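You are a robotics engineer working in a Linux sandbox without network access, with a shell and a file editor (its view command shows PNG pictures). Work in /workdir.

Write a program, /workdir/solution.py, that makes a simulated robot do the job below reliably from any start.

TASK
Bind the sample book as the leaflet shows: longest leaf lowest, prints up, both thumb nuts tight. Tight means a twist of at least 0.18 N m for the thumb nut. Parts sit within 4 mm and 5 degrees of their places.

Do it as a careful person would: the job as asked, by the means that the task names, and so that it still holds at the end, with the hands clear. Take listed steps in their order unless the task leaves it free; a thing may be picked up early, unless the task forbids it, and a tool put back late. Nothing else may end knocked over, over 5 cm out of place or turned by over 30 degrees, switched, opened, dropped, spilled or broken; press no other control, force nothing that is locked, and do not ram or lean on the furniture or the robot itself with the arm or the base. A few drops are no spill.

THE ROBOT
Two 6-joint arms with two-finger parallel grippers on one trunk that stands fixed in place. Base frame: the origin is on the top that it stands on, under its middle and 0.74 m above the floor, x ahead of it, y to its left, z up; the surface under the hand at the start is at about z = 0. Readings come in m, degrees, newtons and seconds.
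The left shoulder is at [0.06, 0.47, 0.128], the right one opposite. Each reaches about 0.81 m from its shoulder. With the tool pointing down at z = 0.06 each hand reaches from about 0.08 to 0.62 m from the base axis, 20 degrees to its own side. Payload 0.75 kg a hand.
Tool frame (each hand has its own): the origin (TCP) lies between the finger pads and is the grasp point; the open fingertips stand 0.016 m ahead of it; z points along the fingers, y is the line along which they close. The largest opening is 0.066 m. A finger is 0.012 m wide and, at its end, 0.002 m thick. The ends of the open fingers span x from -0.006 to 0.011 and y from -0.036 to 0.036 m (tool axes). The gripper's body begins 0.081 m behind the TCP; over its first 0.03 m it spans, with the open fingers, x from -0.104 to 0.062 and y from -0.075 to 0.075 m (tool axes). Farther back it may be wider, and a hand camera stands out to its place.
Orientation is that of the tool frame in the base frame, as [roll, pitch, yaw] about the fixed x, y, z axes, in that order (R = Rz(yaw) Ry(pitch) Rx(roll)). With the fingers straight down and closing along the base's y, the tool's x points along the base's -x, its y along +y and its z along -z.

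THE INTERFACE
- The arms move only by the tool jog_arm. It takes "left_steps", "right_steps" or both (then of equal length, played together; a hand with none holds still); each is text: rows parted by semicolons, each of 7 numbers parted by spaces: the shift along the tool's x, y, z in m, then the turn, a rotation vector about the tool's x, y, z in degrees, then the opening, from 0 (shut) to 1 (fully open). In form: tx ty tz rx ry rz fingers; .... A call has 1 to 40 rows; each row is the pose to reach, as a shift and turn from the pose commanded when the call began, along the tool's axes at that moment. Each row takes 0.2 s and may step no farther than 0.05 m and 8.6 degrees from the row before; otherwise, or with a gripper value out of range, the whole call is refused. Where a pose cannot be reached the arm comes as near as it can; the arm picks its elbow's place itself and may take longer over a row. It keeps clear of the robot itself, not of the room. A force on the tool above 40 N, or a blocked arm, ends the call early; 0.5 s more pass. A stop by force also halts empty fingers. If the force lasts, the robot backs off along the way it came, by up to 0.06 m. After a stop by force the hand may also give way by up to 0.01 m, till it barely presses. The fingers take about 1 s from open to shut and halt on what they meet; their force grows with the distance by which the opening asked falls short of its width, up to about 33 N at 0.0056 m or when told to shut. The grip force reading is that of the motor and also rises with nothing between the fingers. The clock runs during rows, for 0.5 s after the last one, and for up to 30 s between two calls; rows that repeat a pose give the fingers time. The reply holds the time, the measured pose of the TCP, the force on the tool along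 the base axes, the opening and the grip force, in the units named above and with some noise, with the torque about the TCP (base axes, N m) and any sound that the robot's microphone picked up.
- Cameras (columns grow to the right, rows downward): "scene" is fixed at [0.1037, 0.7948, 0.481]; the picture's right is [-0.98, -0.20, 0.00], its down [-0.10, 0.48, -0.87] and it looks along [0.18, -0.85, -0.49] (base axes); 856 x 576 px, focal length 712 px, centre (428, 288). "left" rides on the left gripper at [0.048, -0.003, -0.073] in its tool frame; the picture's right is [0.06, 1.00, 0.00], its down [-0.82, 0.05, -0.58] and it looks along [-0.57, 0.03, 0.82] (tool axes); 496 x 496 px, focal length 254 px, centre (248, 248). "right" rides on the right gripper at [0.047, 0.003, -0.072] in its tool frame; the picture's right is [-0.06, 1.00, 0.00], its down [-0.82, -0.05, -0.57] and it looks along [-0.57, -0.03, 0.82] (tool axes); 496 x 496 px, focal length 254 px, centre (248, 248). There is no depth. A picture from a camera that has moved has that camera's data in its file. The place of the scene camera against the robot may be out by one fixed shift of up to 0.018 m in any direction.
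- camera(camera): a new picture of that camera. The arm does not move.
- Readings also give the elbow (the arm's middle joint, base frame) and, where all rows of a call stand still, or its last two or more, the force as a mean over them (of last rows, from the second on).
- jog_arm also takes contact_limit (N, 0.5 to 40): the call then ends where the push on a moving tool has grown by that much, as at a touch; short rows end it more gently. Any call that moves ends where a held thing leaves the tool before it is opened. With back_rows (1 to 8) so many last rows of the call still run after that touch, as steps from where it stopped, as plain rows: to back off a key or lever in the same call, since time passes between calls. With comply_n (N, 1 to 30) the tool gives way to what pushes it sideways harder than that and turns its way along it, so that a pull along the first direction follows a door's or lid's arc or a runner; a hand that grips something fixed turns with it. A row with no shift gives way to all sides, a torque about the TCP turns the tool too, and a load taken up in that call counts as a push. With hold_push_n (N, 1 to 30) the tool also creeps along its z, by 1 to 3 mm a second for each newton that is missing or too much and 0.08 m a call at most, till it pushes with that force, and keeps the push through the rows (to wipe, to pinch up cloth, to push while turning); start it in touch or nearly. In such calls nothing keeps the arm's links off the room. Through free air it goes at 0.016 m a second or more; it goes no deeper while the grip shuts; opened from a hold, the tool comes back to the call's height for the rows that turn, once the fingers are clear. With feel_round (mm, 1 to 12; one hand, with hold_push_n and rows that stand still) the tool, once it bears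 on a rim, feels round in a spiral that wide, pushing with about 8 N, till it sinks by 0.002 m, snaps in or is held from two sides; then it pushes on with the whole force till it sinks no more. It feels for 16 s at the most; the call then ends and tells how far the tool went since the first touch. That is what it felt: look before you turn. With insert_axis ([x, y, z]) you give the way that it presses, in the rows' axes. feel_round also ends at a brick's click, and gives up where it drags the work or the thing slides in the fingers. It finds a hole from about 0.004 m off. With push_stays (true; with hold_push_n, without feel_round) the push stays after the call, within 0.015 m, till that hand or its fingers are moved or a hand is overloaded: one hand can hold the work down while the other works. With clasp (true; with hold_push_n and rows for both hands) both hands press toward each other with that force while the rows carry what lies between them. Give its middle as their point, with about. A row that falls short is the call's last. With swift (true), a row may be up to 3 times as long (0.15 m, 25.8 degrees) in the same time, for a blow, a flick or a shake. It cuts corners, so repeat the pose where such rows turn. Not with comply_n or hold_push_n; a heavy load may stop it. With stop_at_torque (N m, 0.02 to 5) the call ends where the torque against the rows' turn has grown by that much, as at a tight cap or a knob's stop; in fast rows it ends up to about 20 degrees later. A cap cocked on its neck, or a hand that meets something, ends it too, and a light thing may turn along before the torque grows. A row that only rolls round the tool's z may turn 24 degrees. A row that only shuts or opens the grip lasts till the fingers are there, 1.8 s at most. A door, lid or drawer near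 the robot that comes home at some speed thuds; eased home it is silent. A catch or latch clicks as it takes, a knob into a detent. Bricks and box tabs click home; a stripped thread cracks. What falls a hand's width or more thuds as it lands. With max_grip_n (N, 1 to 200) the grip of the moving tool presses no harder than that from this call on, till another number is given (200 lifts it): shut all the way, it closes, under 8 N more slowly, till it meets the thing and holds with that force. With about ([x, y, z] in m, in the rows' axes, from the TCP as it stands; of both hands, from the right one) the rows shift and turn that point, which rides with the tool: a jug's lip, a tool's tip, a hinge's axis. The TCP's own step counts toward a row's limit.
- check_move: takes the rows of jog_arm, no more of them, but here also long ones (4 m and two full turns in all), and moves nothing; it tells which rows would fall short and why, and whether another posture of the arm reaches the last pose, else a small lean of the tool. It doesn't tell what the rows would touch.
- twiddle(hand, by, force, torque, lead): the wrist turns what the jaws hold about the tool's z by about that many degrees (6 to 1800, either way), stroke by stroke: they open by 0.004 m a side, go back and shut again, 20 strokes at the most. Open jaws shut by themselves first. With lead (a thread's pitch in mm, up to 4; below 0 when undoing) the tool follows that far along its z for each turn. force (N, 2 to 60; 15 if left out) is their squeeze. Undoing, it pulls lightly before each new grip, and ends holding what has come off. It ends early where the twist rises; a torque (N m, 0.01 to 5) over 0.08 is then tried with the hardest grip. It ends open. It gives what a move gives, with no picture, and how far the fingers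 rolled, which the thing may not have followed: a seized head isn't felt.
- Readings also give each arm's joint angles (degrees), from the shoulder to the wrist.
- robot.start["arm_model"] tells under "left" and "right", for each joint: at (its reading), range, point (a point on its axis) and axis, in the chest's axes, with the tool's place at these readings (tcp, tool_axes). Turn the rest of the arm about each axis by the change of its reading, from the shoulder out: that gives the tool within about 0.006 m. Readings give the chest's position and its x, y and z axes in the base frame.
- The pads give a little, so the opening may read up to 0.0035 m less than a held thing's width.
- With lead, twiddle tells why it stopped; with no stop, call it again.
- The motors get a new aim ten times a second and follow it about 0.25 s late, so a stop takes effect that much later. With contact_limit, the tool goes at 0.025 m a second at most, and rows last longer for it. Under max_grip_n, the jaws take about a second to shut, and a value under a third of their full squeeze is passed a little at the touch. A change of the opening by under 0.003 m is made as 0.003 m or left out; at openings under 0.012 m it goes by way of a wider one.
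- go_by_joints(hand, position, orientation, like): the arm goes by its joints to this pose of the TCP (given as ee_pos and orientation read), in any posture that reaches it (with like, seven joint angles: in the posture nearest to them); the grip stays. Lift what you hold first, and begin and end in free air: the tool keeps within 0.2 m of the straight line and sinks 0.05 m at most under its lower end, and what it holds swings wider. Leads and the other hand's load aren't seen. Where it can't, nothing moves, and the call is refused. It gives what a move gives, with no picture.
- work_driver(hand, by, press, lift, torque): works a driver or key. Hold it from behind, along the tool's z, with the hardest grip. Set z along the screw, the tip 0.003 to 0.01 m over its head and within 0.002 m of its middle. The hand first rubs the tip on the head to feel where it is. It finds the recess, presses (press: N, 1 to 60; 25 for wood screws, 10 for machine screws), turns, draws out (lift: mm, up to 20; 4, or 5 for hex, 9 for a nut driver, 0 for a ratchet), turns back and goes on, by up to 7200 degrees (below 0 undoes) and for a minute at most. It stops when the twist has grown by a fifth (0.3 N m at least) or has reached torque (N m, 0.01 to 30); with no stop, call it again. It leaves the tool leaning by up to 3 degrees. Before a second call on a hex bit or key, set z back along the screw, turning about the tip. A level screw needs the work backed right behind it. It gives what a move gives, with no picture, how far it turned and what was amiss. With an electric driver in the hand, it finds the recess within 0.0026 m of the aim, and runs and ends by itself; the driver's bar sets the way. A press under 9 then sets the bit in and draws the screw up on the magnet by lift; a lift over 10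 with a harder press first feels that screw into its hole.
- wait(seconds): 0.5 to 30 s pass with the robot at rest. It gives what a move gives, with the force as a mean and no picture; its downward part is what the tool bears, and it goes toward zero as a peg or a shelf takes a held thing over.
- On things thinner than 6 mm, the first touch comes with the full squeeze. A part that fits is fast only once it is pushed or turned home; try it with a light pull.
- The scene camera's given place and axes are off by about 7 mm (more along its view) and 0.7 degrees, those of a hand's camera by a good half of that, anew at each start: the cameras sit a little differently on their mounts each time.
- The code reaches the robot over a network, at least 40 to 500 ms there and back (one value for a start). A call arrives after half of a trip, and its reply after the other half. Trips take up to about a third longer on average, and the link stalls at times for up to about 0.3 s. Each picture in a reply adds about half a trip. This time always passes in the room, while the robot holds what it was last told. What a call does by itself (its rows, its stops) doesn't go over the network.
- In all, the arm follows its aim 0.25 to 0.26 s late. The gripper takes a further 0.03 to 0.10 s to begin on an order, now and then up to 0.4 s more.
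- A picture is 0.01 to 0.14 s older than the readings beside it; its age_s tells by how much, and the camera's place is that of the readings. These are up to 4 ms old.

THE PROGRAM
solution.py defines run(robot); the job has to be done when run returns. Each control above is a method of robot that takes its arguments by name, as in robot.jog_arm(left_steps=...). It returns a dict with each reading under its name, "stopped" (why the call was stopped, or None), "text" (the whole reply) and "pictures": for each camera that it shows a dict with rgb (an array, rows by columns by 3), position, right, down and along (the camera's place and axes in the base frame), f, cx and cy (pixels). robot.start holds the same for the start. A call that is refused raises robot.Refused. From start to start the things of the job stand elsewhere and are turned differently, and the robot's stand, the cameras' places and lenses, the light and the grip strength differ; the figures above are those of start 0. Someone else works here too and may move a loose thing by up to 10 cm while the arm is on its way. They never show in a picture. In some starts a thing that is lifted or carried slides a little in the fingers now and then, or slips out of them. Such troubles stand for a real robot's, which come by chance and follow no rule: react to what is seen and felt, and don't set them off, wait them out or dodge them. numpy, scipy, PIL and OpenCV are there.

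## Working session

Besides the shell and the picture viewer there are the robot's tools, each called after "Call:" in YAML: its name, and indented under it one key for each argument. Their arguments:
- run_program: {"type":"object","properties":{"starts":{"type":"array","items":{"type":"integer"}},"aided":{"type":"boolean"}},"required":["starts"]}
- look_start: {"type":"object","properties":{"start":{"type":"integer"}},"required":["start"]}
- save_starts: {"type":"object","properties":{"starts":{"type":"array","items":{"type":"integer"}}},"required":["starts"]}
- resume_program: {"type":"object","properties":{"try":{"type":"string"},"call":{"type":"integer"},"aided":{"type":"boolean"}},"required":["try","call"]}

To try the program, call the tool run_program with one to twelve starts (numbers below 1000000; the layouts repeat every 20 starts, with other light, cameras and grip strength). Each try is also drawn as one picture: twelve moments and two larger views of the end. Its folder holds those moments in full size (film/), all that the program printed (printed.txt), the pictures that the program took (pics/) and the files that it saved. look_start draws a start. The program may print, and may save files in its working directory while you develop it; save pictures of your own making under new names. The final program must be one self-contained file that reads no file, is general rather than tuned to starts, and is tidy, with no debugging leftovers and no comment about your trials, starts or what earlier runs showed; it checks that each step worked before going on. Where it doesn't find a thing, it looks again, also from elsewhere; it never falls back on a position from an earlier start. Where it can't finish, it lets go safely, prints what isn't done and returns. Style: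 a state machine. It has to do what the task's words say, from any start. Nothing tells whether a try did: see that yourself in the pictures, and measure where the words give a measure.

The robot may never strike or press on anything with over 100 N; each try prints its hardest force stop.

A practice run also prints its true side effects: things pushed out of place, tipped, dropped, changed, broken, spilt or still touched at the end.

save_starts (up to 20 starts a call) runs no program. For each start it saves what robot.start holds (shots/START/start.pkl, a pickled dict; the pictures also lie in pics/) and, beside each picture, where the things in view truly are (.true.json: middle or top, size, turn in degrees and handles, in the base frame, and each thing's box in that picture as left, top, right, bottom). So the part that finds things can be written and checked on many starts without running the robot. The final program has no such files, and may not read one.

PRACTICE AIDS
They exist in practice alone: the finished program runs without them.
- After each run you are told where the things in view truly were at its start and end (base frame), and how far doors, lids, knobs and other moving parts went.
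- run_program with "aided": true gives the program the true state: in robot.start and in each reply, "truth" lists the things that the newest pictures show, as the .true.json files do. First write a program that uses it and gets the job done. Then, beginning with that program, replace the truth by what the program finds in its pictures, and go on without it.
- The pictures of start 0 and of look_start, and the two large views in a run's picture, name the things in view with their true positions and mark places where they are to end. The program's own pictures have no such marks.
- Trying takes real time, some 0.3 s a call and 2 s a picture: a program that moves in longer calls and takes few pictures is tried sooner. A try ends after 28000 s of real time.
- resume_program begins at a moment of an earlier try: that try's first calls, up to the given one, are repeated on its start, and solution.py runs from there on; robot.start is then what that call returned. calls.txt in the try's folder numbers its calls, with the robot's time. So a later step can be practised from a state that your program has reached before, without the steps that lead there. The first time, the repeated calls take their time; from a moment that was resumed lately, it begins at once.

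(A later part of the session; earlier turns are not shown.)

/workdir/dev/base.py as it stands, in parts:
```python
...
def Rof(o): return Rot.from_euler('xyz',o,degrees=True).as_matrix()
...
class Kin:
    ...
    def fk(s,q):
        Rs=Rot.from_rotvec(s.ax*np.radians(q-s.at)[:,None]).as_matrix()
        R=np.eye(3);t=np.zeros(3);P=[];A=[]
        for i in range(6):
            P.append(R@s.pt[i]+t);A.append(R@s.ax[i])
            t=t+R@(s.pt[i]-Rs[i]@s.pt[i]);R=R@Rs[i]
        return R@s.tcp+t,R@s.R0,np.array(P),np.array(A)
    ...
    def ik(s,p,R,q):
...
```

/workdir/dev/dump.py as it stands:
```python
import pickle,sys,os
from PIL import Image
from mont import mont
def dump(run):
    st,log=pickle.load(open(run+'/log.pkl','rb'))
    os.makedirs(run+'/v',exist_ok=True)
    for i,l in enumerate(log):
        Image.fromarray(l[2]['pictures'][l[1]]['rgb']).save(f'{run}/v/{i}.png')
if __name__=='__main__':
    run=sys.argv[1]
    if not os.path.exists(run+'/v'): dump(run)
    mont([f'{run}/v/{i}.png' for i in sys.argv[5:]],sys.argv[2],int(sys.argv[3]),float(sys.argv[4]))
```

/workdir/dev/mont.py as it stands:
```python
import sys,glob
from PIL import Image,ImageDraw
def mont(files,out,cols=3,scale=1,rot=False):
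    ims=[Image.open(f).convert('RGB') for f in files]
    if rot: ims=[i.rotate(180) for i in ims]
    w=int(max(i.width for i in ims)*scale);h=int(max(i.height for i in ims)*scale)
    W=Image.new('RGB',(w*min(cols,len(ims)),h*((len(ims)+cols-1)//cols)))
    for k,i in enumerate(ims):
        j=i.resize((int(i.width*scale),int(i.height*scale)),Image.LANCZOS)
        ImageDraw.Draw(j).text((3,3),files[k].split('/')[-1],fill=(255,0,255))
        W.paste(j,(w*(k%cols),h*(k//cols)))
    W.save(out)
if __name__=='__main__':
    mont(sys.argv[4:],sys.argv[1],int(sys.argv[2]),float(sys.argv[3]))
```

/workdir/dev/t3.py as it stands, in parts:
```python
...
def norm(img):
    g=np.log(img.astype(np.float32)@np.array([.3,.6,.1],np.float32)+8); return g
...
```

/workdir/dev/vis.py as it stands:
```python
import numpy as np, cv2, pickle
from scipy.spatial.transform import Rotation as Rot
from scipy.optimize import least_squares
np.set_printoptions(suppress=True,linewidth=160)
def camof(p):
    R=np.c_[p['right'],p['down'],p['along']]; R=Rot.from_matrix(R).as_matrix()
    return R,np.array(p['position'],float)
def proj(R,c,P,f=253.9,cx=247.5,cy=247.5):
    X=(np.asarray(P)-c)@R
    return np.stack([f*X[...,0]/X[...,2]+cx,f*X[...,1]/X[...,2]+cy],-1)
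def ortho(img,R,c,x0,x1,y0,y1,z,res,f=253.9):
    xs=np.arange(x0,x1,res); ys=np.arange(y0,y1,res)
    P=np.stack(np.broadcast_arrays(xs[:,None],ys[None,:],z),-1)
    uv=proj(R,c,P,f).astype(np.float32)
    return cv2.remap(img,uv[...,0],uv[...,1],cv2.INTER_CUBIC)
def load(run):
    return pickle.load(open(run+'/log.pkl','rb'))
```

```bash
cd /workdir; cat > dev/lat.py <<'E'
from vis import *
LAT,HK,CO=pickle.load(open('/workdir/dev/lat.pkl','rb'))
N=128
u=np.arange(N)/N*2*np.pi
def tile(sig):
    T=np.zeros((N,N),np.float32)
    for (h,k),a in zip(HK,CO):
        T+=a*np.exp(-2*(np.pi*sig)**2*((h/LAT[0])**2+(k/LAT[1])**2))*np.outer(np.cos(h*u),np.cos(k*u))
    return T/T.std()
def look(T,X,Y):
    a=((X*1e3-LAT[2])/LAT[0]%1*N).astype(np.float32); b=((Y*1e3-LAT[3])/LAT[1]%1*N).astype(np.float32)
    return cv2.remap(T,b,a,cv2.INTER_LINEAR,borderMode=cv2.BORDER_WRAP)
def fitlat(img,R,c,f=253.9,sigs=(2.5,1.5,0.8,0.3),verbose=False,occ=None):
    """R,c camera in board frame (origin board top centre)"""
    g=np.log(img.astype(np.float32)@np.array([.3,.6,.1],np.float32)+8)
    rgb=img.astype(np.float32)
    ok=((rgb[...,0]>45)&(rgb[...,0]>1.25*rgb[...,2])&(rgb[...,0]>1.1*rgb[...,1])).astype(np.float32); ok=cv2.erode(ok,np.ones((3,3)))
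    for sig in sigs:
        res=max(.0005,sig/2000)
        X,Y=np.meshgrid(np.arange(-.056,.056,res),np.arange(-.116,.116,res),indexing='ij')
        P=np.stack([X,Y,0*X],-1)
        T=look(tile(sig),X,Y); 
        for it in range(6):
            uv=proj(R,c,P,f).astype(np.float32)
            m=cv2.remap(ok,uv[...,0],uv[...,1],cv2.INTER_NEAREST)*(((P-c)@R)[...,2]>0.02)
            m=m.astype(np.float32)
            if m.sum()<200: return None
            I=cv2.remap(g,uv[...,0],uv[...,1],cv2.INTER_LINEAR)
            def bl(a,s): return cv2.GaussianBlur((a*m).astype(np.float32),(0,0),s/1e3/res)/(cv2.GaussianBlur(m,(0,0),s/1e3/res)+1e-6)
            Is=bl(I,max(sig,.2)); Is=Is-bl(Is,6); Tt=T-bl(T,6)
            gain=bl(Is*Tt,12)/(bl(Tt*Tt,12)+1e-6) if sig<1 else Is[m>0].std()/Tt[m>0].std()
            gain=np.maximum(gain,0.003)
            e=Is/gain-Tt
            gx,gy=np.gradient(Tt,res)
            # motion of plane point hit by a fixed ray under camera twist (about origin)
            D=P-c; n=np.stack([gx,gy,-(gx*D[...,0]+gy*D[...,1])/D[...,2]],-1)
            Jm=np.concatenate([np.cross(P,n),n],-1)[m>0]; ee=e[m>0]
            w=1/(1+(ee/0.7)**2)/ (np.linalg.norm(D[m>0],axis=-1)/abs(c[2]))**4
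            H=(Jm*w[:,None]).T@Jm; d=np.linalg.solve(H+np.diag([300,300,300,0,0,0.])*(sig>1),(Jm*w[:,None]).T@ee)
            dR=Rot.from_rotvec(d[:3]).as_matrix(); R=dR@R; c=dR@c+d[3:]
        score=np.corrcoef(Is[m>0],Tt[m>0])[0,1]
        if verbose: print(sig,score)
    return R,c,score,m.mean()
def silscore(img,R,c,f=253.9):
    rgb=img.astype(np.float32)
    warm=((rgb[...,0]>1.3*rgb[...,2])&(rgb[...,0]>45)).astype(np.float32)-((rgb[...,0]<1.2*rgb[...,2])&(rgb[...,0]>40)).astype(np.float32)
    X,Y=np.meshgrid(np.arange(-.085,.085,.002),np.arange(-.145,.145,.002),indexing='ij')
    M=((abs(X)<.058)&(abs(Y)<.118))|((abs(X)<.072)&(abs(Y)<.09))|((abs(X)<.04)&(abs(Y)<.132))
    uv=proj(R,c,np.stack([X,Y,0*X],-1),f).astype(np.float32)
    return (cv2.remap(warm,uv[...,0],uv[...,1],cv2.INTER_NEAREST)*(2*M-1)).sum()
def locate(img,R,c):
    # search translation
    best=max(((silscore(img,R,c+d),tuple(d)) for d in np.array(np.meshgrid(np.arange(-.03,.031,.006),np.arange(-.03,.031,.006),[0,.006,.012])).reshape(3,-1).T))
    c=c+np.array(best[1])
    best=max(((silscore(img,R,c+d),tuple(d)) for d in np.array(np.meshgrid(np.arange(-.004,.0041,.002),np.arange(-.004,.0041,.002),[-.003,0,.003])).reshape(3,-1).T))
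    return fitlat(img,R,c+np.array(best[1]))
if __name__=='__main__':
    import sys
    run=sys.argv[1]; O=np.array([float(sys.argv[2]),float(sys.argv[3]),.012])
    st,log=load(run); out={}
    for i,l in enumerate(log):
        if l[0] not in('book','step','grip'): continue
        p=l[2]['pictures'][l[1]]; R,c=camof(p)
        r=locate(p['rgb'],R,c-O)
        if r is None: print(i,'none'); continue
        R2,c2,sc,fr=r; c2=c2+O
        tcp=np.array(l[3][l[1]+'_ee_pos']); t2=R2@R.T@(tcp-c)+c2
        print(i,l[1][0],l[0],'sc %.2f fr %.2f'%(sc,fr),'rot',Rot.from_matrix(R2@R.T).as_rotvec(degrees=True).round(2),'cam',((c2-c)*1e3).round(1),'tcp',((t2-tcp)*1e3).round(1),'q',np.array(l[3][l[1]+'_joint angles'])[[0,1,3,4,5,6]])
        out[i]=(R2,c2,sc,fr)
    pickle.dump(out,open(run+'/true.pkl','wb'))
E
cp /tmp/lat.pkl dev/; cd dev; export OMP_NUM_THREADS=1 OPENBLAS_NUM_THREADS=1; time python3 lat.py ../runs/004_start0 .255 -.02
```

```text
0 r book sc 0.86 fr 0.99 rot [-2.14 -0.31  0.39] cam [0.1 1.7 9.7] tcp [ 0.6 -1.3  9.9] q [ 46.2  16.9  65.4  15.2 111.   49.6]
1 r book sc 0.88 fr 0.99 rot [-2.09 -0.59  0.35] cam [-0.4  2.6  8.8] tcp [ 0.4 -0.3  9.2] q [ 53.7  35.4  44.9  16.9 110.8  57.8]
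2 r book sc 0.05 fr 0.43 rot [-2.14  2.38  1.69] cam [18.4  5.1 19.9] tcp [15.   2.4 19.3] q [31.9  1.5 96.4 11.  99.5 32.1]
3 r book sc 0.14 fr 0.29 rot [ 0.74 -0.95 -0.51] cam [-11.5  -2.4  -3.2] tcp [-10.   -1.4  -2.8] q [ 47.    1.5  96.2   0.9 102.5   2.4]
4 r book sc 0.87 fr 1.00 rot [-1.8  -1.03  0.48] cam [ 1.7 -5.9  9.9] tcp [ 2.6 -8.1  8.6] q [ 62.2  11.9  87.5  -0.3  80.9 -27.2]
5 r book sc 0.89 fr 0.99 rot [-1.75 -1.03  0.7 ] cam [ 1.9 -5.7  9.3] tcp [ 2.6 -7.9  7.9] q [ 63.4  18.1  89.4  -0.3  71.9 -26.7]
6 r book sc 0.89 fr 0.98 rot [-1.75 -1.    0.81] cam [ 1.9 -6.   9. ] tcp [ 2.5 -8.2  7.6] q [ 63.4  19.8  91.9  -0.3  67.6 -26.7]
7 r book sc 0.91 fr 0.98 rot [-1.71 -1.17  0.64] cam [ 1.5 -1.4 11.4] tcp [ 3.  -3.8 10.9] q [ 66.6  31.1  76.4  -7.7  90.9 -22.2]
8 r book sc 0.86 fr 0.98 rot [-1.73 -0.89  0.93] cam [ 2.  -5.8  9.2] tcp [ 2.4 -8.   7.9] q [ 61.2  15.3 101.   -0.4  64.7 -28.6]
9 r book sc 0.71 fr 0.64 rot [-1.57 -0.88  0.93] cam [ 6.4 -4.3  9.1] tcp [ 6.9 -6.9  7.7] q [ 62.6  13.9 102.7  -0.2  64.  -71.7]
10 r book sc 0.15 fr 0.63 rot [ 2.21 -4.9  -0.38] cam [ -1.9 -10.7  10.3] tcp [ 4.5 -7.6  6.8] q [  62.8   13.9  102.7   -0.1   64.1 -111.8]
11 r book sc 0.85 fr 0.99 rot [-1.73 -0.9   0.91] cam [ 2.1 -5.6  9.1] tcp [ 2.5 -7.8  7.7] q [ 61.4  14.1 101.5  -0.3  64.5 -29.1]
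12 r book sc 0.77 fr 0.55 rot [-1.9 -0.8  0.9] cam [-2.3 -3.8  7.9] tcp [-1.7 -5.6  7.4] q [59.5 15.  99.9 -0.1 65.  13.9]
13 r book sc 0.07 fr 0.65 rot [2.72 1.46 0.61] cam [-6.2 -3.2 10.3] tcp [-8.1  0.8  9.1] q [58.2 16.  98.5 -0.1 65.5 57.3]
14 r book sc 0.87 fr 0.39 rot [-1.82 -0.54  0.9 ] cam [-1.9  4.6  6. ] tcp [-0.6  2.8  7.5] q [ 58.1  16.3  98.1   0.   65.6 102.5]
15 r book sc 0.83 fr 0.34 rot [-1.51 -0.51  1.26] cam [3.3 6.  5.9] tcp [5.  4.1 7.2] q [ 60.1  13.5 103.3  -0.3  63.8 150.3]
16 r book sc 0.25 fr 0.63 rot [4.19 1.19 1.38] cam [  2.  -14.9   8.1] tcp [ 0.5 -8.4  7.2] q [ 61.4  15.1 100.   -0.1  64.8  61.9]
17 r book sc 0.86 fr 0.98 rot [-1.74 -0.98  1.18] cam [ 3.1 -5.6  9. ] tcp [ 3.4 -7.8  7.7] q [ 62.8  18.2  95.2  -0.2  66.8 -26.8]
18 r step sc 0.86 fr 0.98 rot [-1.73 -0.99  1.15] cam [ 2.9 -5.4  8.9] tcp [ 3.3 -7.5  7.5] q [ 62.8  18.3  94.9  -0.2  66.9 -27. ]
19 r step sc 0.86 fr 0.98 rot [-1.74 -0.97  1.18] cam [ 3.  -5.3  9.3] tcp [ 3.3 -7.5  8. ] q [ 62.6  18.6  94.5  -0.2  67.1 -27.3]
20 r step sc 0.86 fr 0.97 rot [-1.75 -0.96  1.19] cam [ 2.9 -5.1  9.1] tcp [ 3.1 -7.2  7.7] q [ 62.3  18.6  94.3  -0.2  67.3 -27.5]
21 r step sc 0.86 fr 0.98 rot [-1.75 -0.96  1.19] cam [ 2.9 -5.2  9.1] tcp [ 3.1 -7.3  7.7] q [ 62.3  18.6  94.3  -0.2  67.3 -27.5]
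22 r step sc 0.86 fr 0.98 rot [-1.75 -0.96  1.18] cam [ 2.8 -5.1  9.1] tcp [ 3.1 -7.3  7.7] q [ 62.3  18.7  94.3  -0.2  67.2 -27.5]
23 r step sc 0.86 fr 0.98 rot [-1.75 -0.95  1.15] cam [ 3.  -5.4  9.2] tcp [ 3.3 -7.5  7.8] q [ 62.6  18.7  94.3  -0.2  67.1 -27.3]
24 r step sc 0.87 fr 0.98 rot [-1.75 -0.98  1.18] cam [ 2.9 -5.3  9. ] tcp [ 3.2 -7.4  7.6] q [ 62.8  18.7  94.3  -0.2  67.1 -27.1]
25 r step sc 0.85 fr 0.97 rot [-1.74 -0.98  1.18] cam [ 2.9 -5.4  8.8] tcp [ 3.2 -7.6  7.5] q [ 63.   18.8  94.3  -0.2  67.2 -26.9]
26 r step sc 0.88 fr 0.98 rot [-1.74 -0.97  1.16] cam [ 2.9 -5.2  9.1] tcp [ 3.2 -7.4  7.7] q [ 63.1  19.2  93.7  -0.2  67.4 -26.8]
27 r step sc 0.87 fr 0.98 rot [-1.74 -0.97  1.16] cam [ 2.9 -5.2  9.1] tcp [ 3.2 -7.4  7.7] q [ 63.1  19.2  93.7  -0.2  67.4 -26.8]
28 r step sc 0.84 fr 0.97 rot [-1.74 -0.97  1.16] cam [ 2.9 -5.3  9. ] tcp [ 3.2 -7.4  7.7] q [ 63.1  19.2  93.7  -0.2  67.3 -26.8]
29 r step sc 0.87 fr 0.98 rot [-1.73 -0.97  1.2 ] cam [ 2.9 -5.2  8.8] tcp [ 3.2 -7.4  7.5] q [ 63.1  19.2  94.3  -0.2  67.2 -26.8]
30 r step sc 0.87 fr 0.98 rot [-1.73 -0.97  1.2 ] cam [ 3.  -5.1  8.8] tcp [ 3.3 -7.3  7.5] q [ 63.1  19.2  94.3  -0.2  67.3 -26.8]
31 r step sc 0.87 fr 0.98 rot [-1.73 -0.96  1.2 ] cam [ 2.9 -5.2  9.1] tcp [ 3.2 -7.4  7.7] q [ 63.1  19.2  94.3  -0.2  67.4 -26.8]
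32 r step sc 0.88 fr 0.98 rot [-1.73 -0.97  1.2 ] cam [ 3.3 -5.2  9.1] tcp [ 3.6 -7.3  7.8] q [ 63.   19.2  94.3  -0.2  67.8 -26.9]
33 r step sc 0.87 fr 0.98 rot [-1.73 -0.97  1.2 ] cam [ 3.3 -5.2  9.1] tcp [ 3.6 -7.4  7.8] q [ 63.   19.2  94.3  -0.2  67.8 -26.9]
34 r step sc 0.87 fr 0.98 rot [-1.74 -0.97  1.19] cam [ 3.1 -5.3  9.1] tcp [ 3.4 -7.5  7.8] q [ 63.   19.2  94.3  -0.2  67.6 -26.9]
35 r step sc 0.87 fr 0.98 rot [-1.74 -0.98  1.18] cam [ 2.9 -5.4  9.1] tcp [ 3.3 -7.5  7.8] q [ 63.   19.2  94.3  -0.2  67.3 -26.9]
36 r grip sc 0.73 fr 0.94 rot [-1.73 -0.98  1.17] cam [ 3.2 -5.   9.4] tcp [ 3.6 -7.3  8.1] q [ 63.   19.   94.3  -0.1  68.9 -27.1]
37 r grip sc 0.51 fr 0.91 rot [-1.73 -0.97  1.19] cam [ 3.1 -5.   9.1] tcp [ 3.5 -7.2  7.8] q [ 63.   19.   94.3  -0.3  69.2 -27.1]
38 r grip sc 0.50 fr 0.79 rot [-1.73 -1.01  1.19] cam [ 3.  -5.   9.1] tcp [ 3.4 -7.2  7.8] q [ 63.   19.   94.3  -0.3  69.2 -27.1]
39 r grip sc 0.23 fr 0.81 rot [-0.53 -0.51  1.27] cam [ 4.4 -8.   8.1] tcp [ 4.  -8.7  7.7] q [ 63.   19.   94.3  -0.3  69.2 -27.1]
40 r grip sc 0.31 fr 0.58 rot [ 0.27 -1.17  1.12] cam [  2.6 -10.    7.3] tcp [ 3.2 -9.6  7.6] q [ 63.   19.   94.3  -0.3  69.2 -27.1]
41 r grip sc 0.87 fr 0.98 rot [-1.73 -0.98  1.19] cam [ 3.1 -5.   9.1] tcp [ 3.5 -7.2  7.8] q [ 63.   19.   94.3  -0.3  69.2 -27.1]
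47 l book sc 0.03 fr 0.61 rot [-2.27  3.36 -0.69] cam [30.9 -4.9 -8.2] tcp [25.9 -8.5 -9.3] q [ 35.4   2.8  84.5  12.2 108.4  37.6]
48 l book sc 0.01 fr 0.99 rot [ 1.1   1.55 -1.23] cam [21.3 -9.6  1.8] tcp [19.1 -8.3  1.3] q [ 50.2  24.5  62.9  15.6 105.   52.5]
49 l book sc 0.92 fr 0.98 rot [-0.39 -0.77  2.64] cam [-8.2 -1.6 -6.4] tcp [-7.8 -1.8 -6.4] q [ 61.9  26.3  68.7  17.4  74.  118.3]
50 l book sc 0.93 fr 1.00 rot [-1.04 -0.62  2.28] cam [-9.4 -3.3 -5.5] tcp [-9.2 -4.9 -5.8] q [ 66.7  29.2  73.9   8.7  58.4 153.2]
51 l book sc 0.87 fr 1.00 rot [-1.05 -0.61  2.25] cam [-9.  -3.2 -5.8] tcp [-8.8 -4.8 -6.2] q [ 67.8  36.5  66.9   8.6  58.3 154.2]
52 l book sc 0.02 fr 0.99 rot [-0.73  0.21 -0.25] cam [-8.5  2.7 12. ] tcp [-8.8  1.6 12. ] q [ 66.6  33.3  77.5  16.3  43.9 147.1]
53 l book sc 0.03 fr 0.96 rot [1.14 1.05 0.76] cam [ -4.9 -22.2  -3.3] tcp [ -6.9 -20.8  -2.3] q [ 68.8  42.5  53.5  -0.1  83.7 158.7]
54 l book sc 0.03 fr 0.88 rot [0.9  0.94 0.54] cam [ 2.3  8.6 15.7] tcp [ 1.1 10.2 15. ] q [69.  42.8 53.1 -0.4 84.1 69.2]
55 l book sc 0.04 fr 0.78 rot [-0.61  0.76  0.68] cam [14.5 16.8 12.3] tcp [14.1 16.1 12.7] q [ 69.   42.8  53.1  -0.5  84.1 -20.5]
56 l book sc 0.02 fr 0.51 rot [ 0.32 -2.29  1.  ] cam [ 7.5 15.3 15.2] tcp [10.8 15.7 15. ] q [ 68.1  38.4  66.    8.1  58.8 -25.3]
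real	0m53.314s
user	0m51.541s
sys	0m1.089s
```

```bash
cd /workdir; python3 - <<'E'
import sys; sys.path.insert(0,'dev')
from mont import *
from PIL import Image
fs=[f'shots/{s}/pics/000_{c}.png' for s in range(1,11) for c in ['left','right']]
mont(fs,'pics/a.png',5,0.75)
import json
S={}
for s in range(20):
    for t in json.load(open(f'shots/{s}/pics/000_scene.true.json'))['things']:
        S.setdefault(t['name'],set()).add((tuple(t['size']),tuple(t['foot_top_z']),t['tilt']))
for k in S: print(k,S[k])
from vis import *
for s in range(0,20,3):
    d=pickle.load(open(f'shots/{s}/start.pkl','rb'))
    for h in ['left','right']:
        R,c=camof(d['pictures'][h]); Q=Rot.from_euler('xyz',d[h+'_orientation'],degrees=True).as_matrix()
        print(s,h,((c-d[h+'_ee_pos'])@Q*1000).round(1),Rot.from_matrix(Q.T@R).as_euler('xyz',degrees=True).round(2))
E
```

```text
blue wave leaf {((0.212, 0.054, 0.003), (0.014, 0.017), 0)}
red fern leaf {((0.194, 0.054, 0.003), (0.014, 0.017), 0)}
green grass leaf {((0.176, 0.054, 0.003), (0.014, 0.017), 0)}
purple vine leaf {((0.158, 0.054, 0.003), (0.014, 0.017), 0)}
yellow lozenge leaf {((0.14, 0.054, 0.003), (0.014, 0.017), 0)}
grey scroll leaf {((0.122, 0.054, 0.003), (0.014, 0.017), 0)}
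pink blossom leaf {((0.104, 0.054, 0.003), (0.014, 0.017), 0)}
cream title leaf {((0.086, 0.054, 0.003), (0.014, 0.017), 0)}
binding bar {((0.024, 0.112, 0.01), (0.0, 0.01), 0)}
spacer collar {((0.02, 0.02, 0.025), (0.0, 0.025), 0)}
thumb nut {((0.028, 0.028, 0.014), (0.0, 0.014), 0)}
sample book back {((0.236, 0.116, 0.057), (0.0, 0.057), 0)}
sample book leaflet {((0.42, 0.193, 0.265), (0.0, 0.265), 0)}
0 left [ 46.8  -2.4 -72.9] [-35.16   0.02  86.56]
0 right [ 47.    2.5 -71.9] [-35.1    0.02  93.38]
3 left [ 46.9  -2.5 -73. ] [-35.08   0.01  86.57]
3 right [ 47.9   2.6 -72.6] [-35.11  -0.01  93.42]
6 left [ 46.6  -2.5 -73. ] [-35.06  -0.07  86.65]
6 right [ 47.8   2.6 -72.9] [-35.1   -0.04  93.46]
9 left [ 46.6  -2.6 -72.8] [-35.05  -0.02  86.54]
9 right [ 47.8   2.5 -72.9] [-35.05   0.01  93.45]
12 left [ 46.8  -2.5 -73.1] [-35.16  -0.05  86.71]
12 right [ 47.8   2.6 -73. ] [-35.13  -0.04  93.51]
15 left [ 47.   -2.8 -73.1] [-35.1   -0.01  86.58]
15 right [ 47.6   2.6 -72.8] [-35.03  -0.04  93.5 ]
18 left [ 46.8  -2.3 -73. ] [-35.09   0.02  86.62]
18 right [ 47.6   2.8 -73.1] [-35.13   0.05  93.47]
```

View /workdir/pics/a.png

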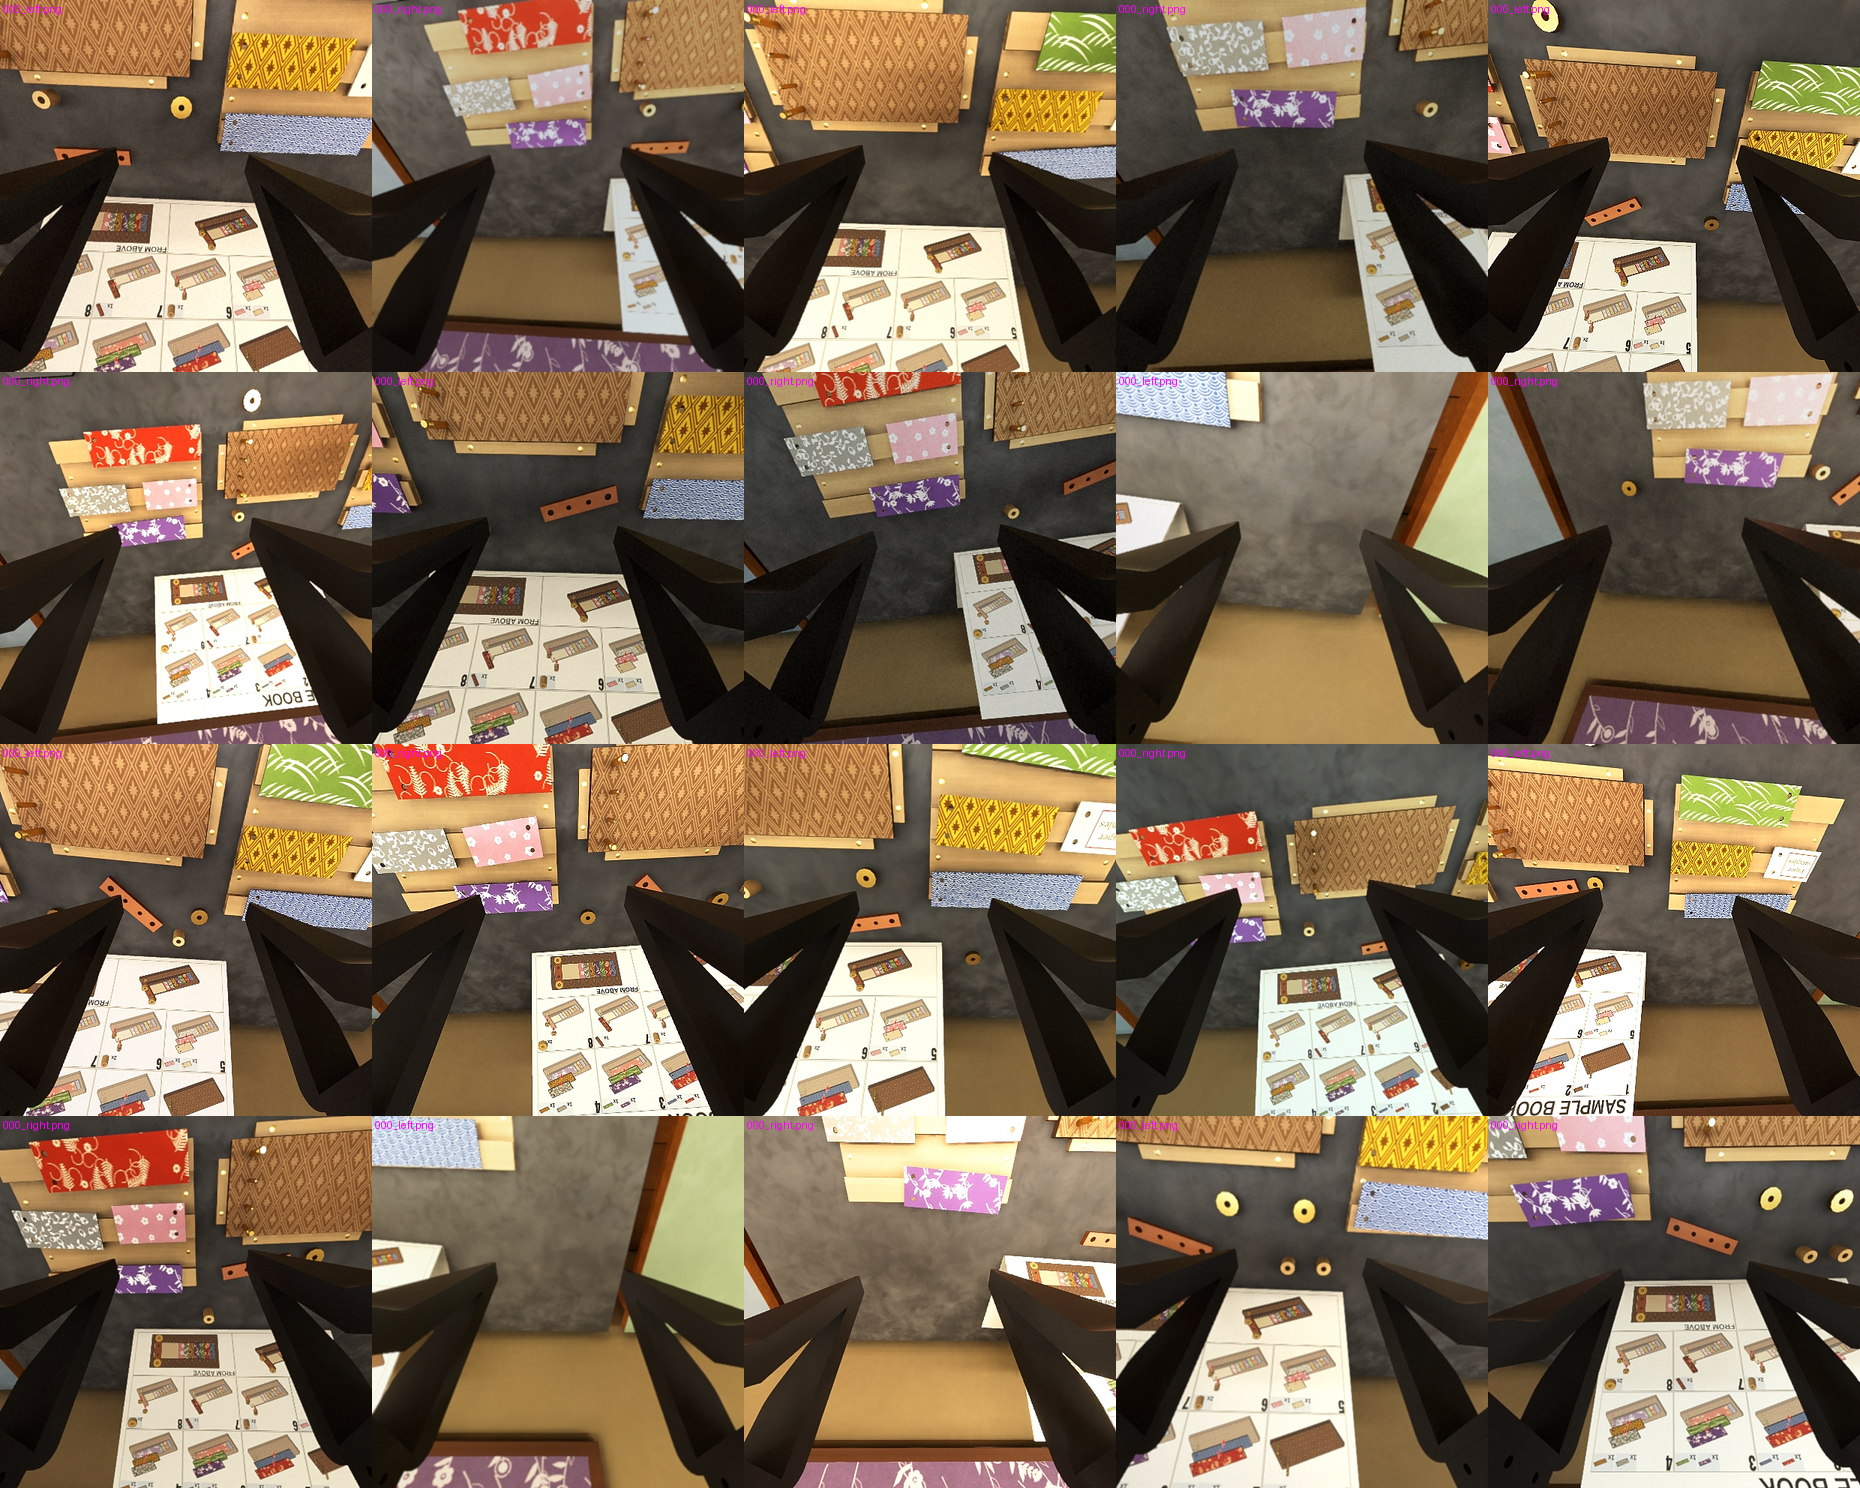

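```bash
cd /workdir; python3 - <<'E'
import numpy as np, cv2, pickle
out=[]
for c in ['left','right']:
    ims=np.array([pickle.load(open(f'shots/{s}/start.pkl','rb'))['pictures'][c]['rgb'] for s in range(20)]).astype(np.float32)
    g=ims.max(-1)
    m=(g<48).mean(0)
    out.append(cv2.resize(m*255,None,fx=1.8,fy=1.8))
cv2.imwrite('pics/a.png',np.hstack(out))
E
python3 dev/dump.py runs/004_start0 pics/b.png 3 1.2 36 37 38 39 40 41
```

```text
[ WARN:0@0.555] global loadsave.cpp:1063 imwrite_ Unsupported depth image for selected encoder is fallbacked to CV_8U.
```

View /workdir/pics/a.png

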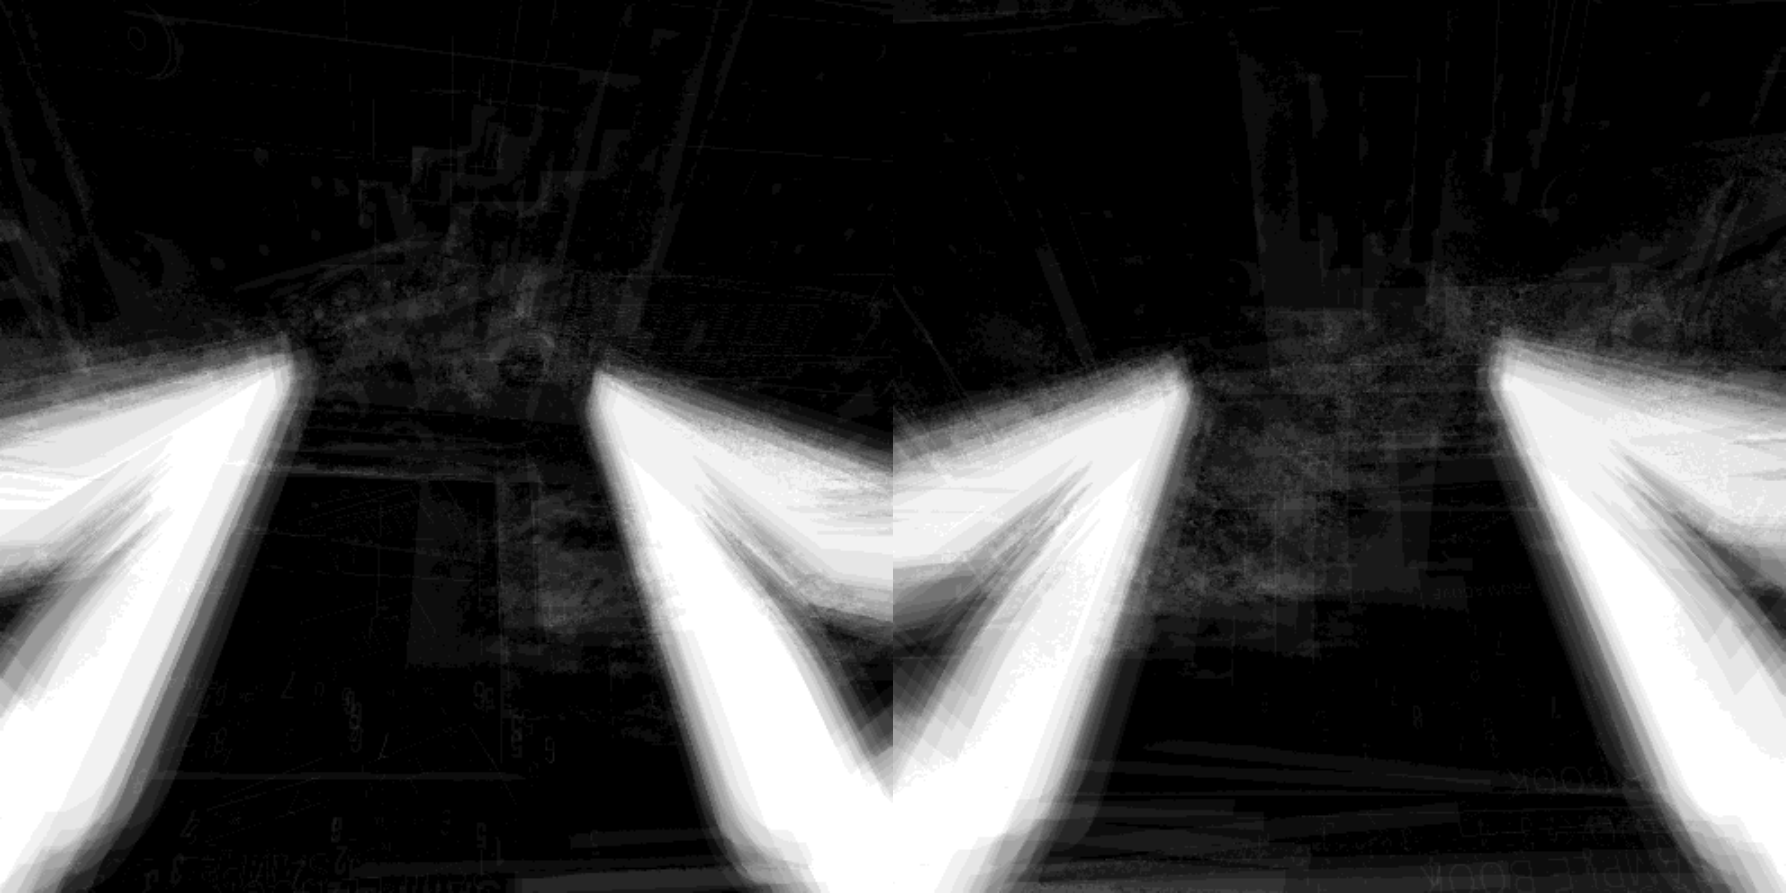

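View /workdir/pics/b.png

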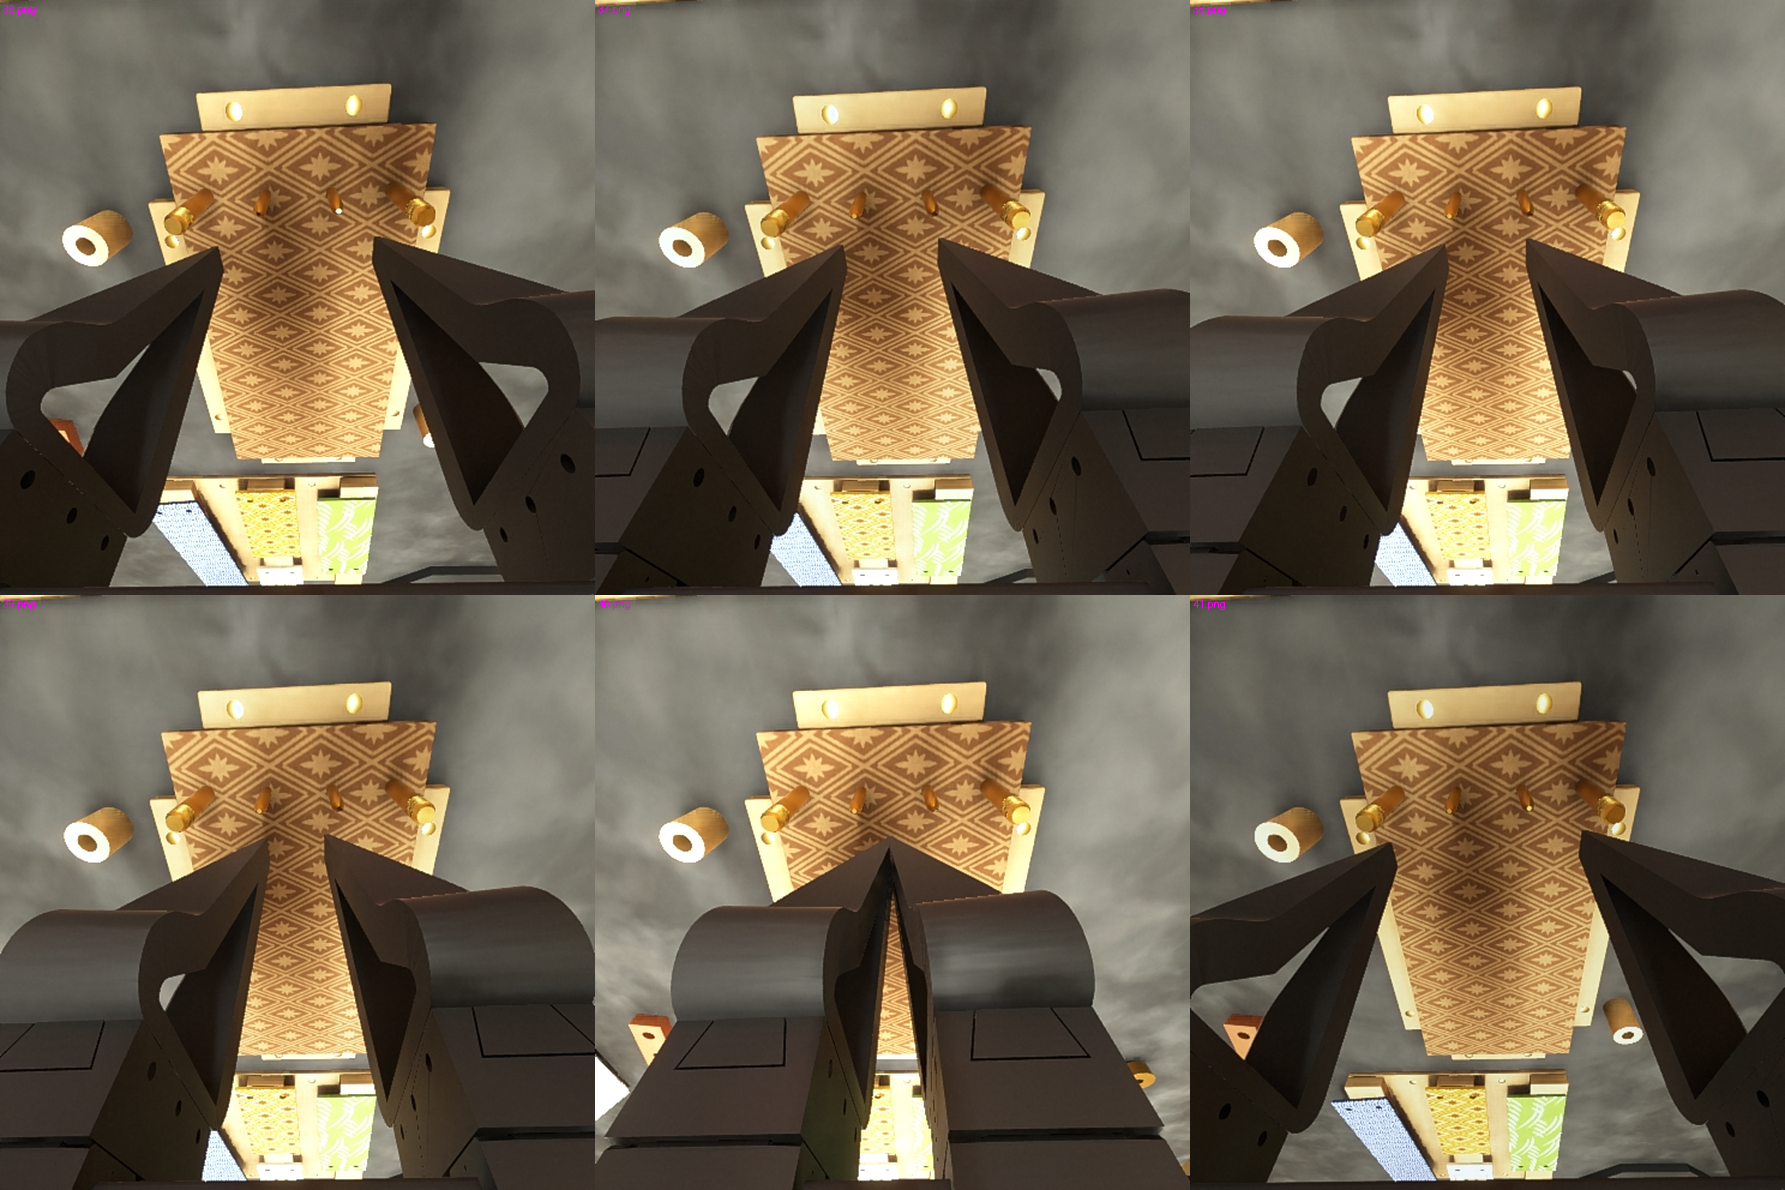

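```bash
cd /workdir/dev; cat > t4.py <<'E'
from lat import *
from base import Kin,Rof,J
import sys
run='../runs/004_start0'; O=np.array([.255,-.02,.012])
st,log=load(run); tr=pickle.load(open(run+'/true.pkl','rb'))
def grav(k,q):
    p,R,P,A=k.fk(q)
    # lumped masses
    pts=[(P[1]+P[2])/2,(P[2]+P[4])/2,P[4]+(p-P[4])*.5]; ms=[.8,.9,.9]; first=[1,2,5]
    t=np.zeros(6)
    for c,m,f in zip(pts,ms,first):
        for i in range(f+1): t[i]+=A[i]@np.cross(c-P[i],[0,0,-9.8*m])
    return t
def predict(k,x,q,mount):
    p,R,_,_=k.fk(q+x[:6]+x[15:21]*grav(k,q))
    p=p+x[12:15]/1e3
    return R@Rot.from_rotvec(np.radians(x[6:9])).as_matrix()@mount[0], p+R@(mount[1]+x[9:12]/1e3)
for h in ['right','left']:
    k=Kin(st['arm_model'][h])
    idx=[i for i,l in enumerate(log) if l[1]==h and l[0] in('book','step')]
    Q={};M=[]
    for i in idx:
        l=log[i]; R,c=camof(l[2]['pictures'][h]); Rt=Rof(l[3][h+'_orientation']); t=np.array(l[3][h+'_ee_pos'])
        M.append(np.r_[Rot.from_matrix(Rt.T@R).as_rotvec(),Rt.T@(c-t)])
    M=np.array(M); print('mount spread',M.std(0)*1e3); M=M.mean(0); mount=(Rot.from_rotvec(M[:3]).as_matrix(),M[3:])
    for i in idx:
        l=log[i]; R,c=camof(l[2]['pictures'][h]); Rt=R@mount[0].T; t=c-Rt@mount[1]
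        q0=np.array(l[3][h+'_joint angles'])[J]; Q[i]=k.ik(t,Rt,q0)
    sig=np.r_[[2]*6,[.4]*3,[2.5]*3,[1,1,1],[.01,.3,.3,.5,.5,.5]]
    for rep in range(3):
        good=[i for i in idx if i in tr and tr[i][2]>.6]
        def f(x):
            r=[x/sig]
            for i in good:
                R,c=predict(k,x,Q[i],mount)
                r+=[Rot.from_matrix(R@tr[i][0].T).as_rotvec(degrees=True)/.08,(c-tr[i][1])*1e3/.4]
            return np.concatenate(r)
        s=least_squares(f,np.zeros(21))
        for i in idx:
            if i not in good:
                R,c=predict(k,s.x,Q[i],mount); r=fitlat(log[i][2]['pictures'][h]['rgb'],R,c-O)
                if r is not None: tr[i]=(r[0],r[1]+O,r[2],r[3])
    print(h,'off',s.x[:6].round(2),'mount',s.x[6:12].round(2),'base',s.x[12:15].round(2),'comp',s.x[15:].round(2))
    for i,r in zip(good,s.fun[21:].reshape(-1,6)):
        if log[i][0]=='book' or i%5==0: print(i,(r[:3]*.08).round(2),(r[3:]*.4).round(1),Q[i].round(1),(Q[i]-np.array(log[i][3][h+'_joint angles'])[J]).round(2),round(tr[i][2],2))
pickle.dump(tr,open(run+'/true.pkl','wb'))
E
export OMP_NUM_THREADS=1 OPENBLAS_NUM_THREADS=1; python3 t4.py
```

```text
mount spread [0.96222636 0.71310547 0.52107792 0.1920879  0.1447795  0.16731863]
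right off [ 0.29  0.39  0.29 -1.62  0.97 -0.11] mount [ 0.17  0.05 -0.02  5.85  1.14 -8.04] base [2.33 1.58 1.33] comp [-0.    0.   -0.14  0.12 -0.4   0.01]
0 [ 0.03 -0.04  0.12] [-0.1  0.  -1.3] [ 46.2  16.9  65.4  15.2 110.9  49.6] [ 0.01 -0.05  0.04  0.02 -0.06  0.02] 0.86
1 [ 0.07 -0.03  0.13] [-0.1 -0.8 -1.4] [ 53.7  35.5  45.   16.9 110.7  57.8] [-0.03  0.07  0.06  0.01 -0.13  0.  ] 0.88
2 [0.11 0.05 0.15] [-0.1  0.3 -0.7] [31.8  1.6 96.3 11.  99.5 32.1] [-0.07  0.06 -0.05 -0.03  0.03 -0.01] 0.64
3 [0.07 0.07 0.16] [ 0.2  0.2 -1. ] [ 47.    1.5  96.3   0.9 102.4   2.3] [-0.01 -0.01  0.07  0.03 -0.07 -0.06] 0.66
4 [ 0.03 -0.04  0.19] [ 1.   0.7 -0.4] [ 62.2  12.   87.5  -0.3  80.9 -27.2] [ 0.03  0.07 -0.03 -0.04 -0.   -0.01] 0.87
5 [ 0.02 -0.02  0.19] [ 0.7  0.3 -0.1] [ 63.3  18.1  89.4  -0.3  71.8 -26.7] [-0.05 -0.04  0.02  0.02 -0.06 -0.02] 0.89
6 [ 0.02 -0.01  0.2 ] [0.6 0.5 0. ] [ 63.4  19.8  91.9  -0.3  67.6 -26.7] [-0.05  0.01  0.01  0.03 -0.    0.02] 0.89
7 [-0.11  0.11  0.16] [ 0.6 -0.6 -0. ] [ 66.6  31.1  76.4  -7.7  90.9 -22.2] [-0.03  0.03  0.   -0.04 -0.   -0.05] 0.91
8 [-0.03  0.    0.2 ] [0.7 0.4 0.1] [ 61.2  15.2 101.   -0.4  64.6 -28.6] [ 0.01 -0.07  0.04  0.01 -0.13  0.01] 0.86
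9 [-0.04 -0.03  0.2 ] [0.6 0.5 0.3] [ 62.6  14.  102.6  -0.3  64.1 -71.7] [ 0.    0.07 -0.07 -0.05  0.07 -0.03] 0.71
10 [-0.07 -0.11  0.21] [0.4 0.8 0.3] [  62.9   14.   102.6   -0.2   64.1 -111.7] [ 0.08  0.1  -0.08 -0.13 -0.01  0.07] 0.67
11 [-0.02 -0.01  0.19] [0.7 0.1 0.2] [ 61.3  14.1 101.5  -0.3  64.6 -29.1] [-0.05 -0.03 -0.03  0.02  0.05 -0.02] 0.85
12 [0.02 0.03 0.2 ] [0.8 0.  0.3] [59.5 15.  99.9 -0.1 65.1 13.9] [ 0.01 -0.02 -0.   -0.03  0.07 -0.01] 0.77
13 [ 0.02 -0.01  0.18] [0.4 0.  0.1] [58.2 16.  98.5 -0.1 65.4 57.4] [-0.01 -0.02  0.04 -0.01 -0.12  0.06] 0.77
14 [-0.01  0.04  0.18] [ 0.5 -0.  -0. ] [ 58.1  16.2  98.2  -0.   65.4 102.5] [-0.04 -0.08  0.07 -0.04 -0.17  0.04] 0.87
15 [-0.16 -0.01 -0.13] [-0.3  0.3  0.2] [ 60.2  13.5 103.3  -0.3  63.7 150.3] [ 0.06 -0.02  0.03 -0.03 -0.06  0.02] 0.83
16 [ 0.   -0.05 -0.13] [-0.3  0.1  0.1] [61.4 15.1 99.9 -0.1 65.  61.8] [-0.03 -0.   -0.05  0.04  0.18 -0.08] 0.87
17 [ 0.01 -0.   -0.13] [-0.5  0.1  0.2] [ 62.8  18.3  95.1  -0.2  66.8 -26.8] [-0.02  0.06 -0.11 -0.03  0.02 -0.  ] 0.86
20 [ 0.   -0.01 -0.14] [-0.3 -0.4  0.1] [ 62.3  18.6  94.3  -0.2  67.3 -27.6] [-0.03  0.04  0.03 -0.04 -0.04 -0.07] 0.86
25 [ 0.   -0.01 -0.14] [-0.3 -0.   0.3] [ 63.   18.8  94.2  -0.2  67.3 -26.9] [-0.   -0.02 -0.1  -0.04  0.07 -0.02] 0.85
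30 [-0.01 -0.02 -0.15] [-0.4 -0.3  0.4] [ 63.1  19.2  94.3  -0.3  67.3 -26.8] [-0.01 -0.01 -0.02 -0.06  0.03 -0.04] 0.87
35 [ 0.   -0.   -0.12] [-0.3 -0.   0.1] [ 63.   19.2  94.2  -0.2  67.3 -27. ] [ 0.    0.04 -0.05 -0.04 -0.04 -0.05] 0.87
mount spread [0.77720148 1.52621466 1.2353531  0.22834408 0.19897194 0.24276494]
left off [ 0.36 -1.1  -1.04 -1.14 -1.9   2.57] mount [-0.12  0.07 -0.21 -1.41  5.34  4.18] base [-5.49 -0.35 -0.18] comp [ 0.    0.13  0.36 -0.12 -0.51  0.  ]
47 [ 0.06 -0.23  0.04] [-0.  -0.4 -0.4] [ 35.4   2.8  84.4  12.2 108.4  37.6] [ 0.01  0.01 -0.06  0.01  0.04 -0.02] 0.81
48 [ 0.16 -0.    0.04] [ 0.2 -0.5 -0.2] [ 50.3  24.5  62.8  15.6 105.   52.6] [ 0.05 -0.03 -0.06 -0.02  0.02  0.06] 0.82
49 [0.   0.05 0.04] [ 0.3  0.1 -0.3] [ 61.9  26.3  68.8  17.3  74.  118.4] [ 0.02 -0.03  0.07 -0.08  0.    0.06] 0.92
50 [-0.09  0.02 -0.06] [0.2 0.2 0.3] [ 66.7  29.1  74.    8.8  58.3 153. ] [-0.02 -0.05  0.06  0.11 -0.07 -0.2 ] 0.93
51 [-0.03  0.05 -0.03] [-0.4  0.  -0.1] [ 67.8  36.4  66.9   8.5  58.3 154.3] [ 0.03 -0.06  0.04 -0.06 -0.02  0.07] 0.87
52 [-0.12  0.08 -0.07] [-0.3 -0.3  0.7] [ 66.7  33.2  77.7  16.3  43.8 147.2] [ 0.05 -0.07  0.16 -0.04 -0.13  0.07] 0.86
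53 [ 0.06 -0.08 -0.03] [ 0.2  0.1 -0.1] [ 68.8  42.5  53.4  -0.2  83.7 158.8] [ 0.04 -0.04 -0.05 -0.06 -0.01  0.06] 0.92
54 [ 0.02  0.01 -0.04] [ 0.2  0.2 -0. ] [69.1 42.8 53.  -0.4 84.2 69.2] [ 0.06  0.03 -0.11 -0.01  0.07 -0.01] 0.86
55 [ 0.06  0.09 -0.04] [0.4 0.3 0. ] [ 69.1  42.7  53.1  -0.6  84.1 -20.4] [ 0.05 -0.06  0.04 -0.07 -0.    0.07] 0.85
56 [-0.03  0.25 -0.12] [0.1 0.3 0. ] [ 68.1  38.3  66.1   8.   58.7 -25.2] [ 0.   -0.11  0.07 -0.09 -0.1   0.06] 0.77
```

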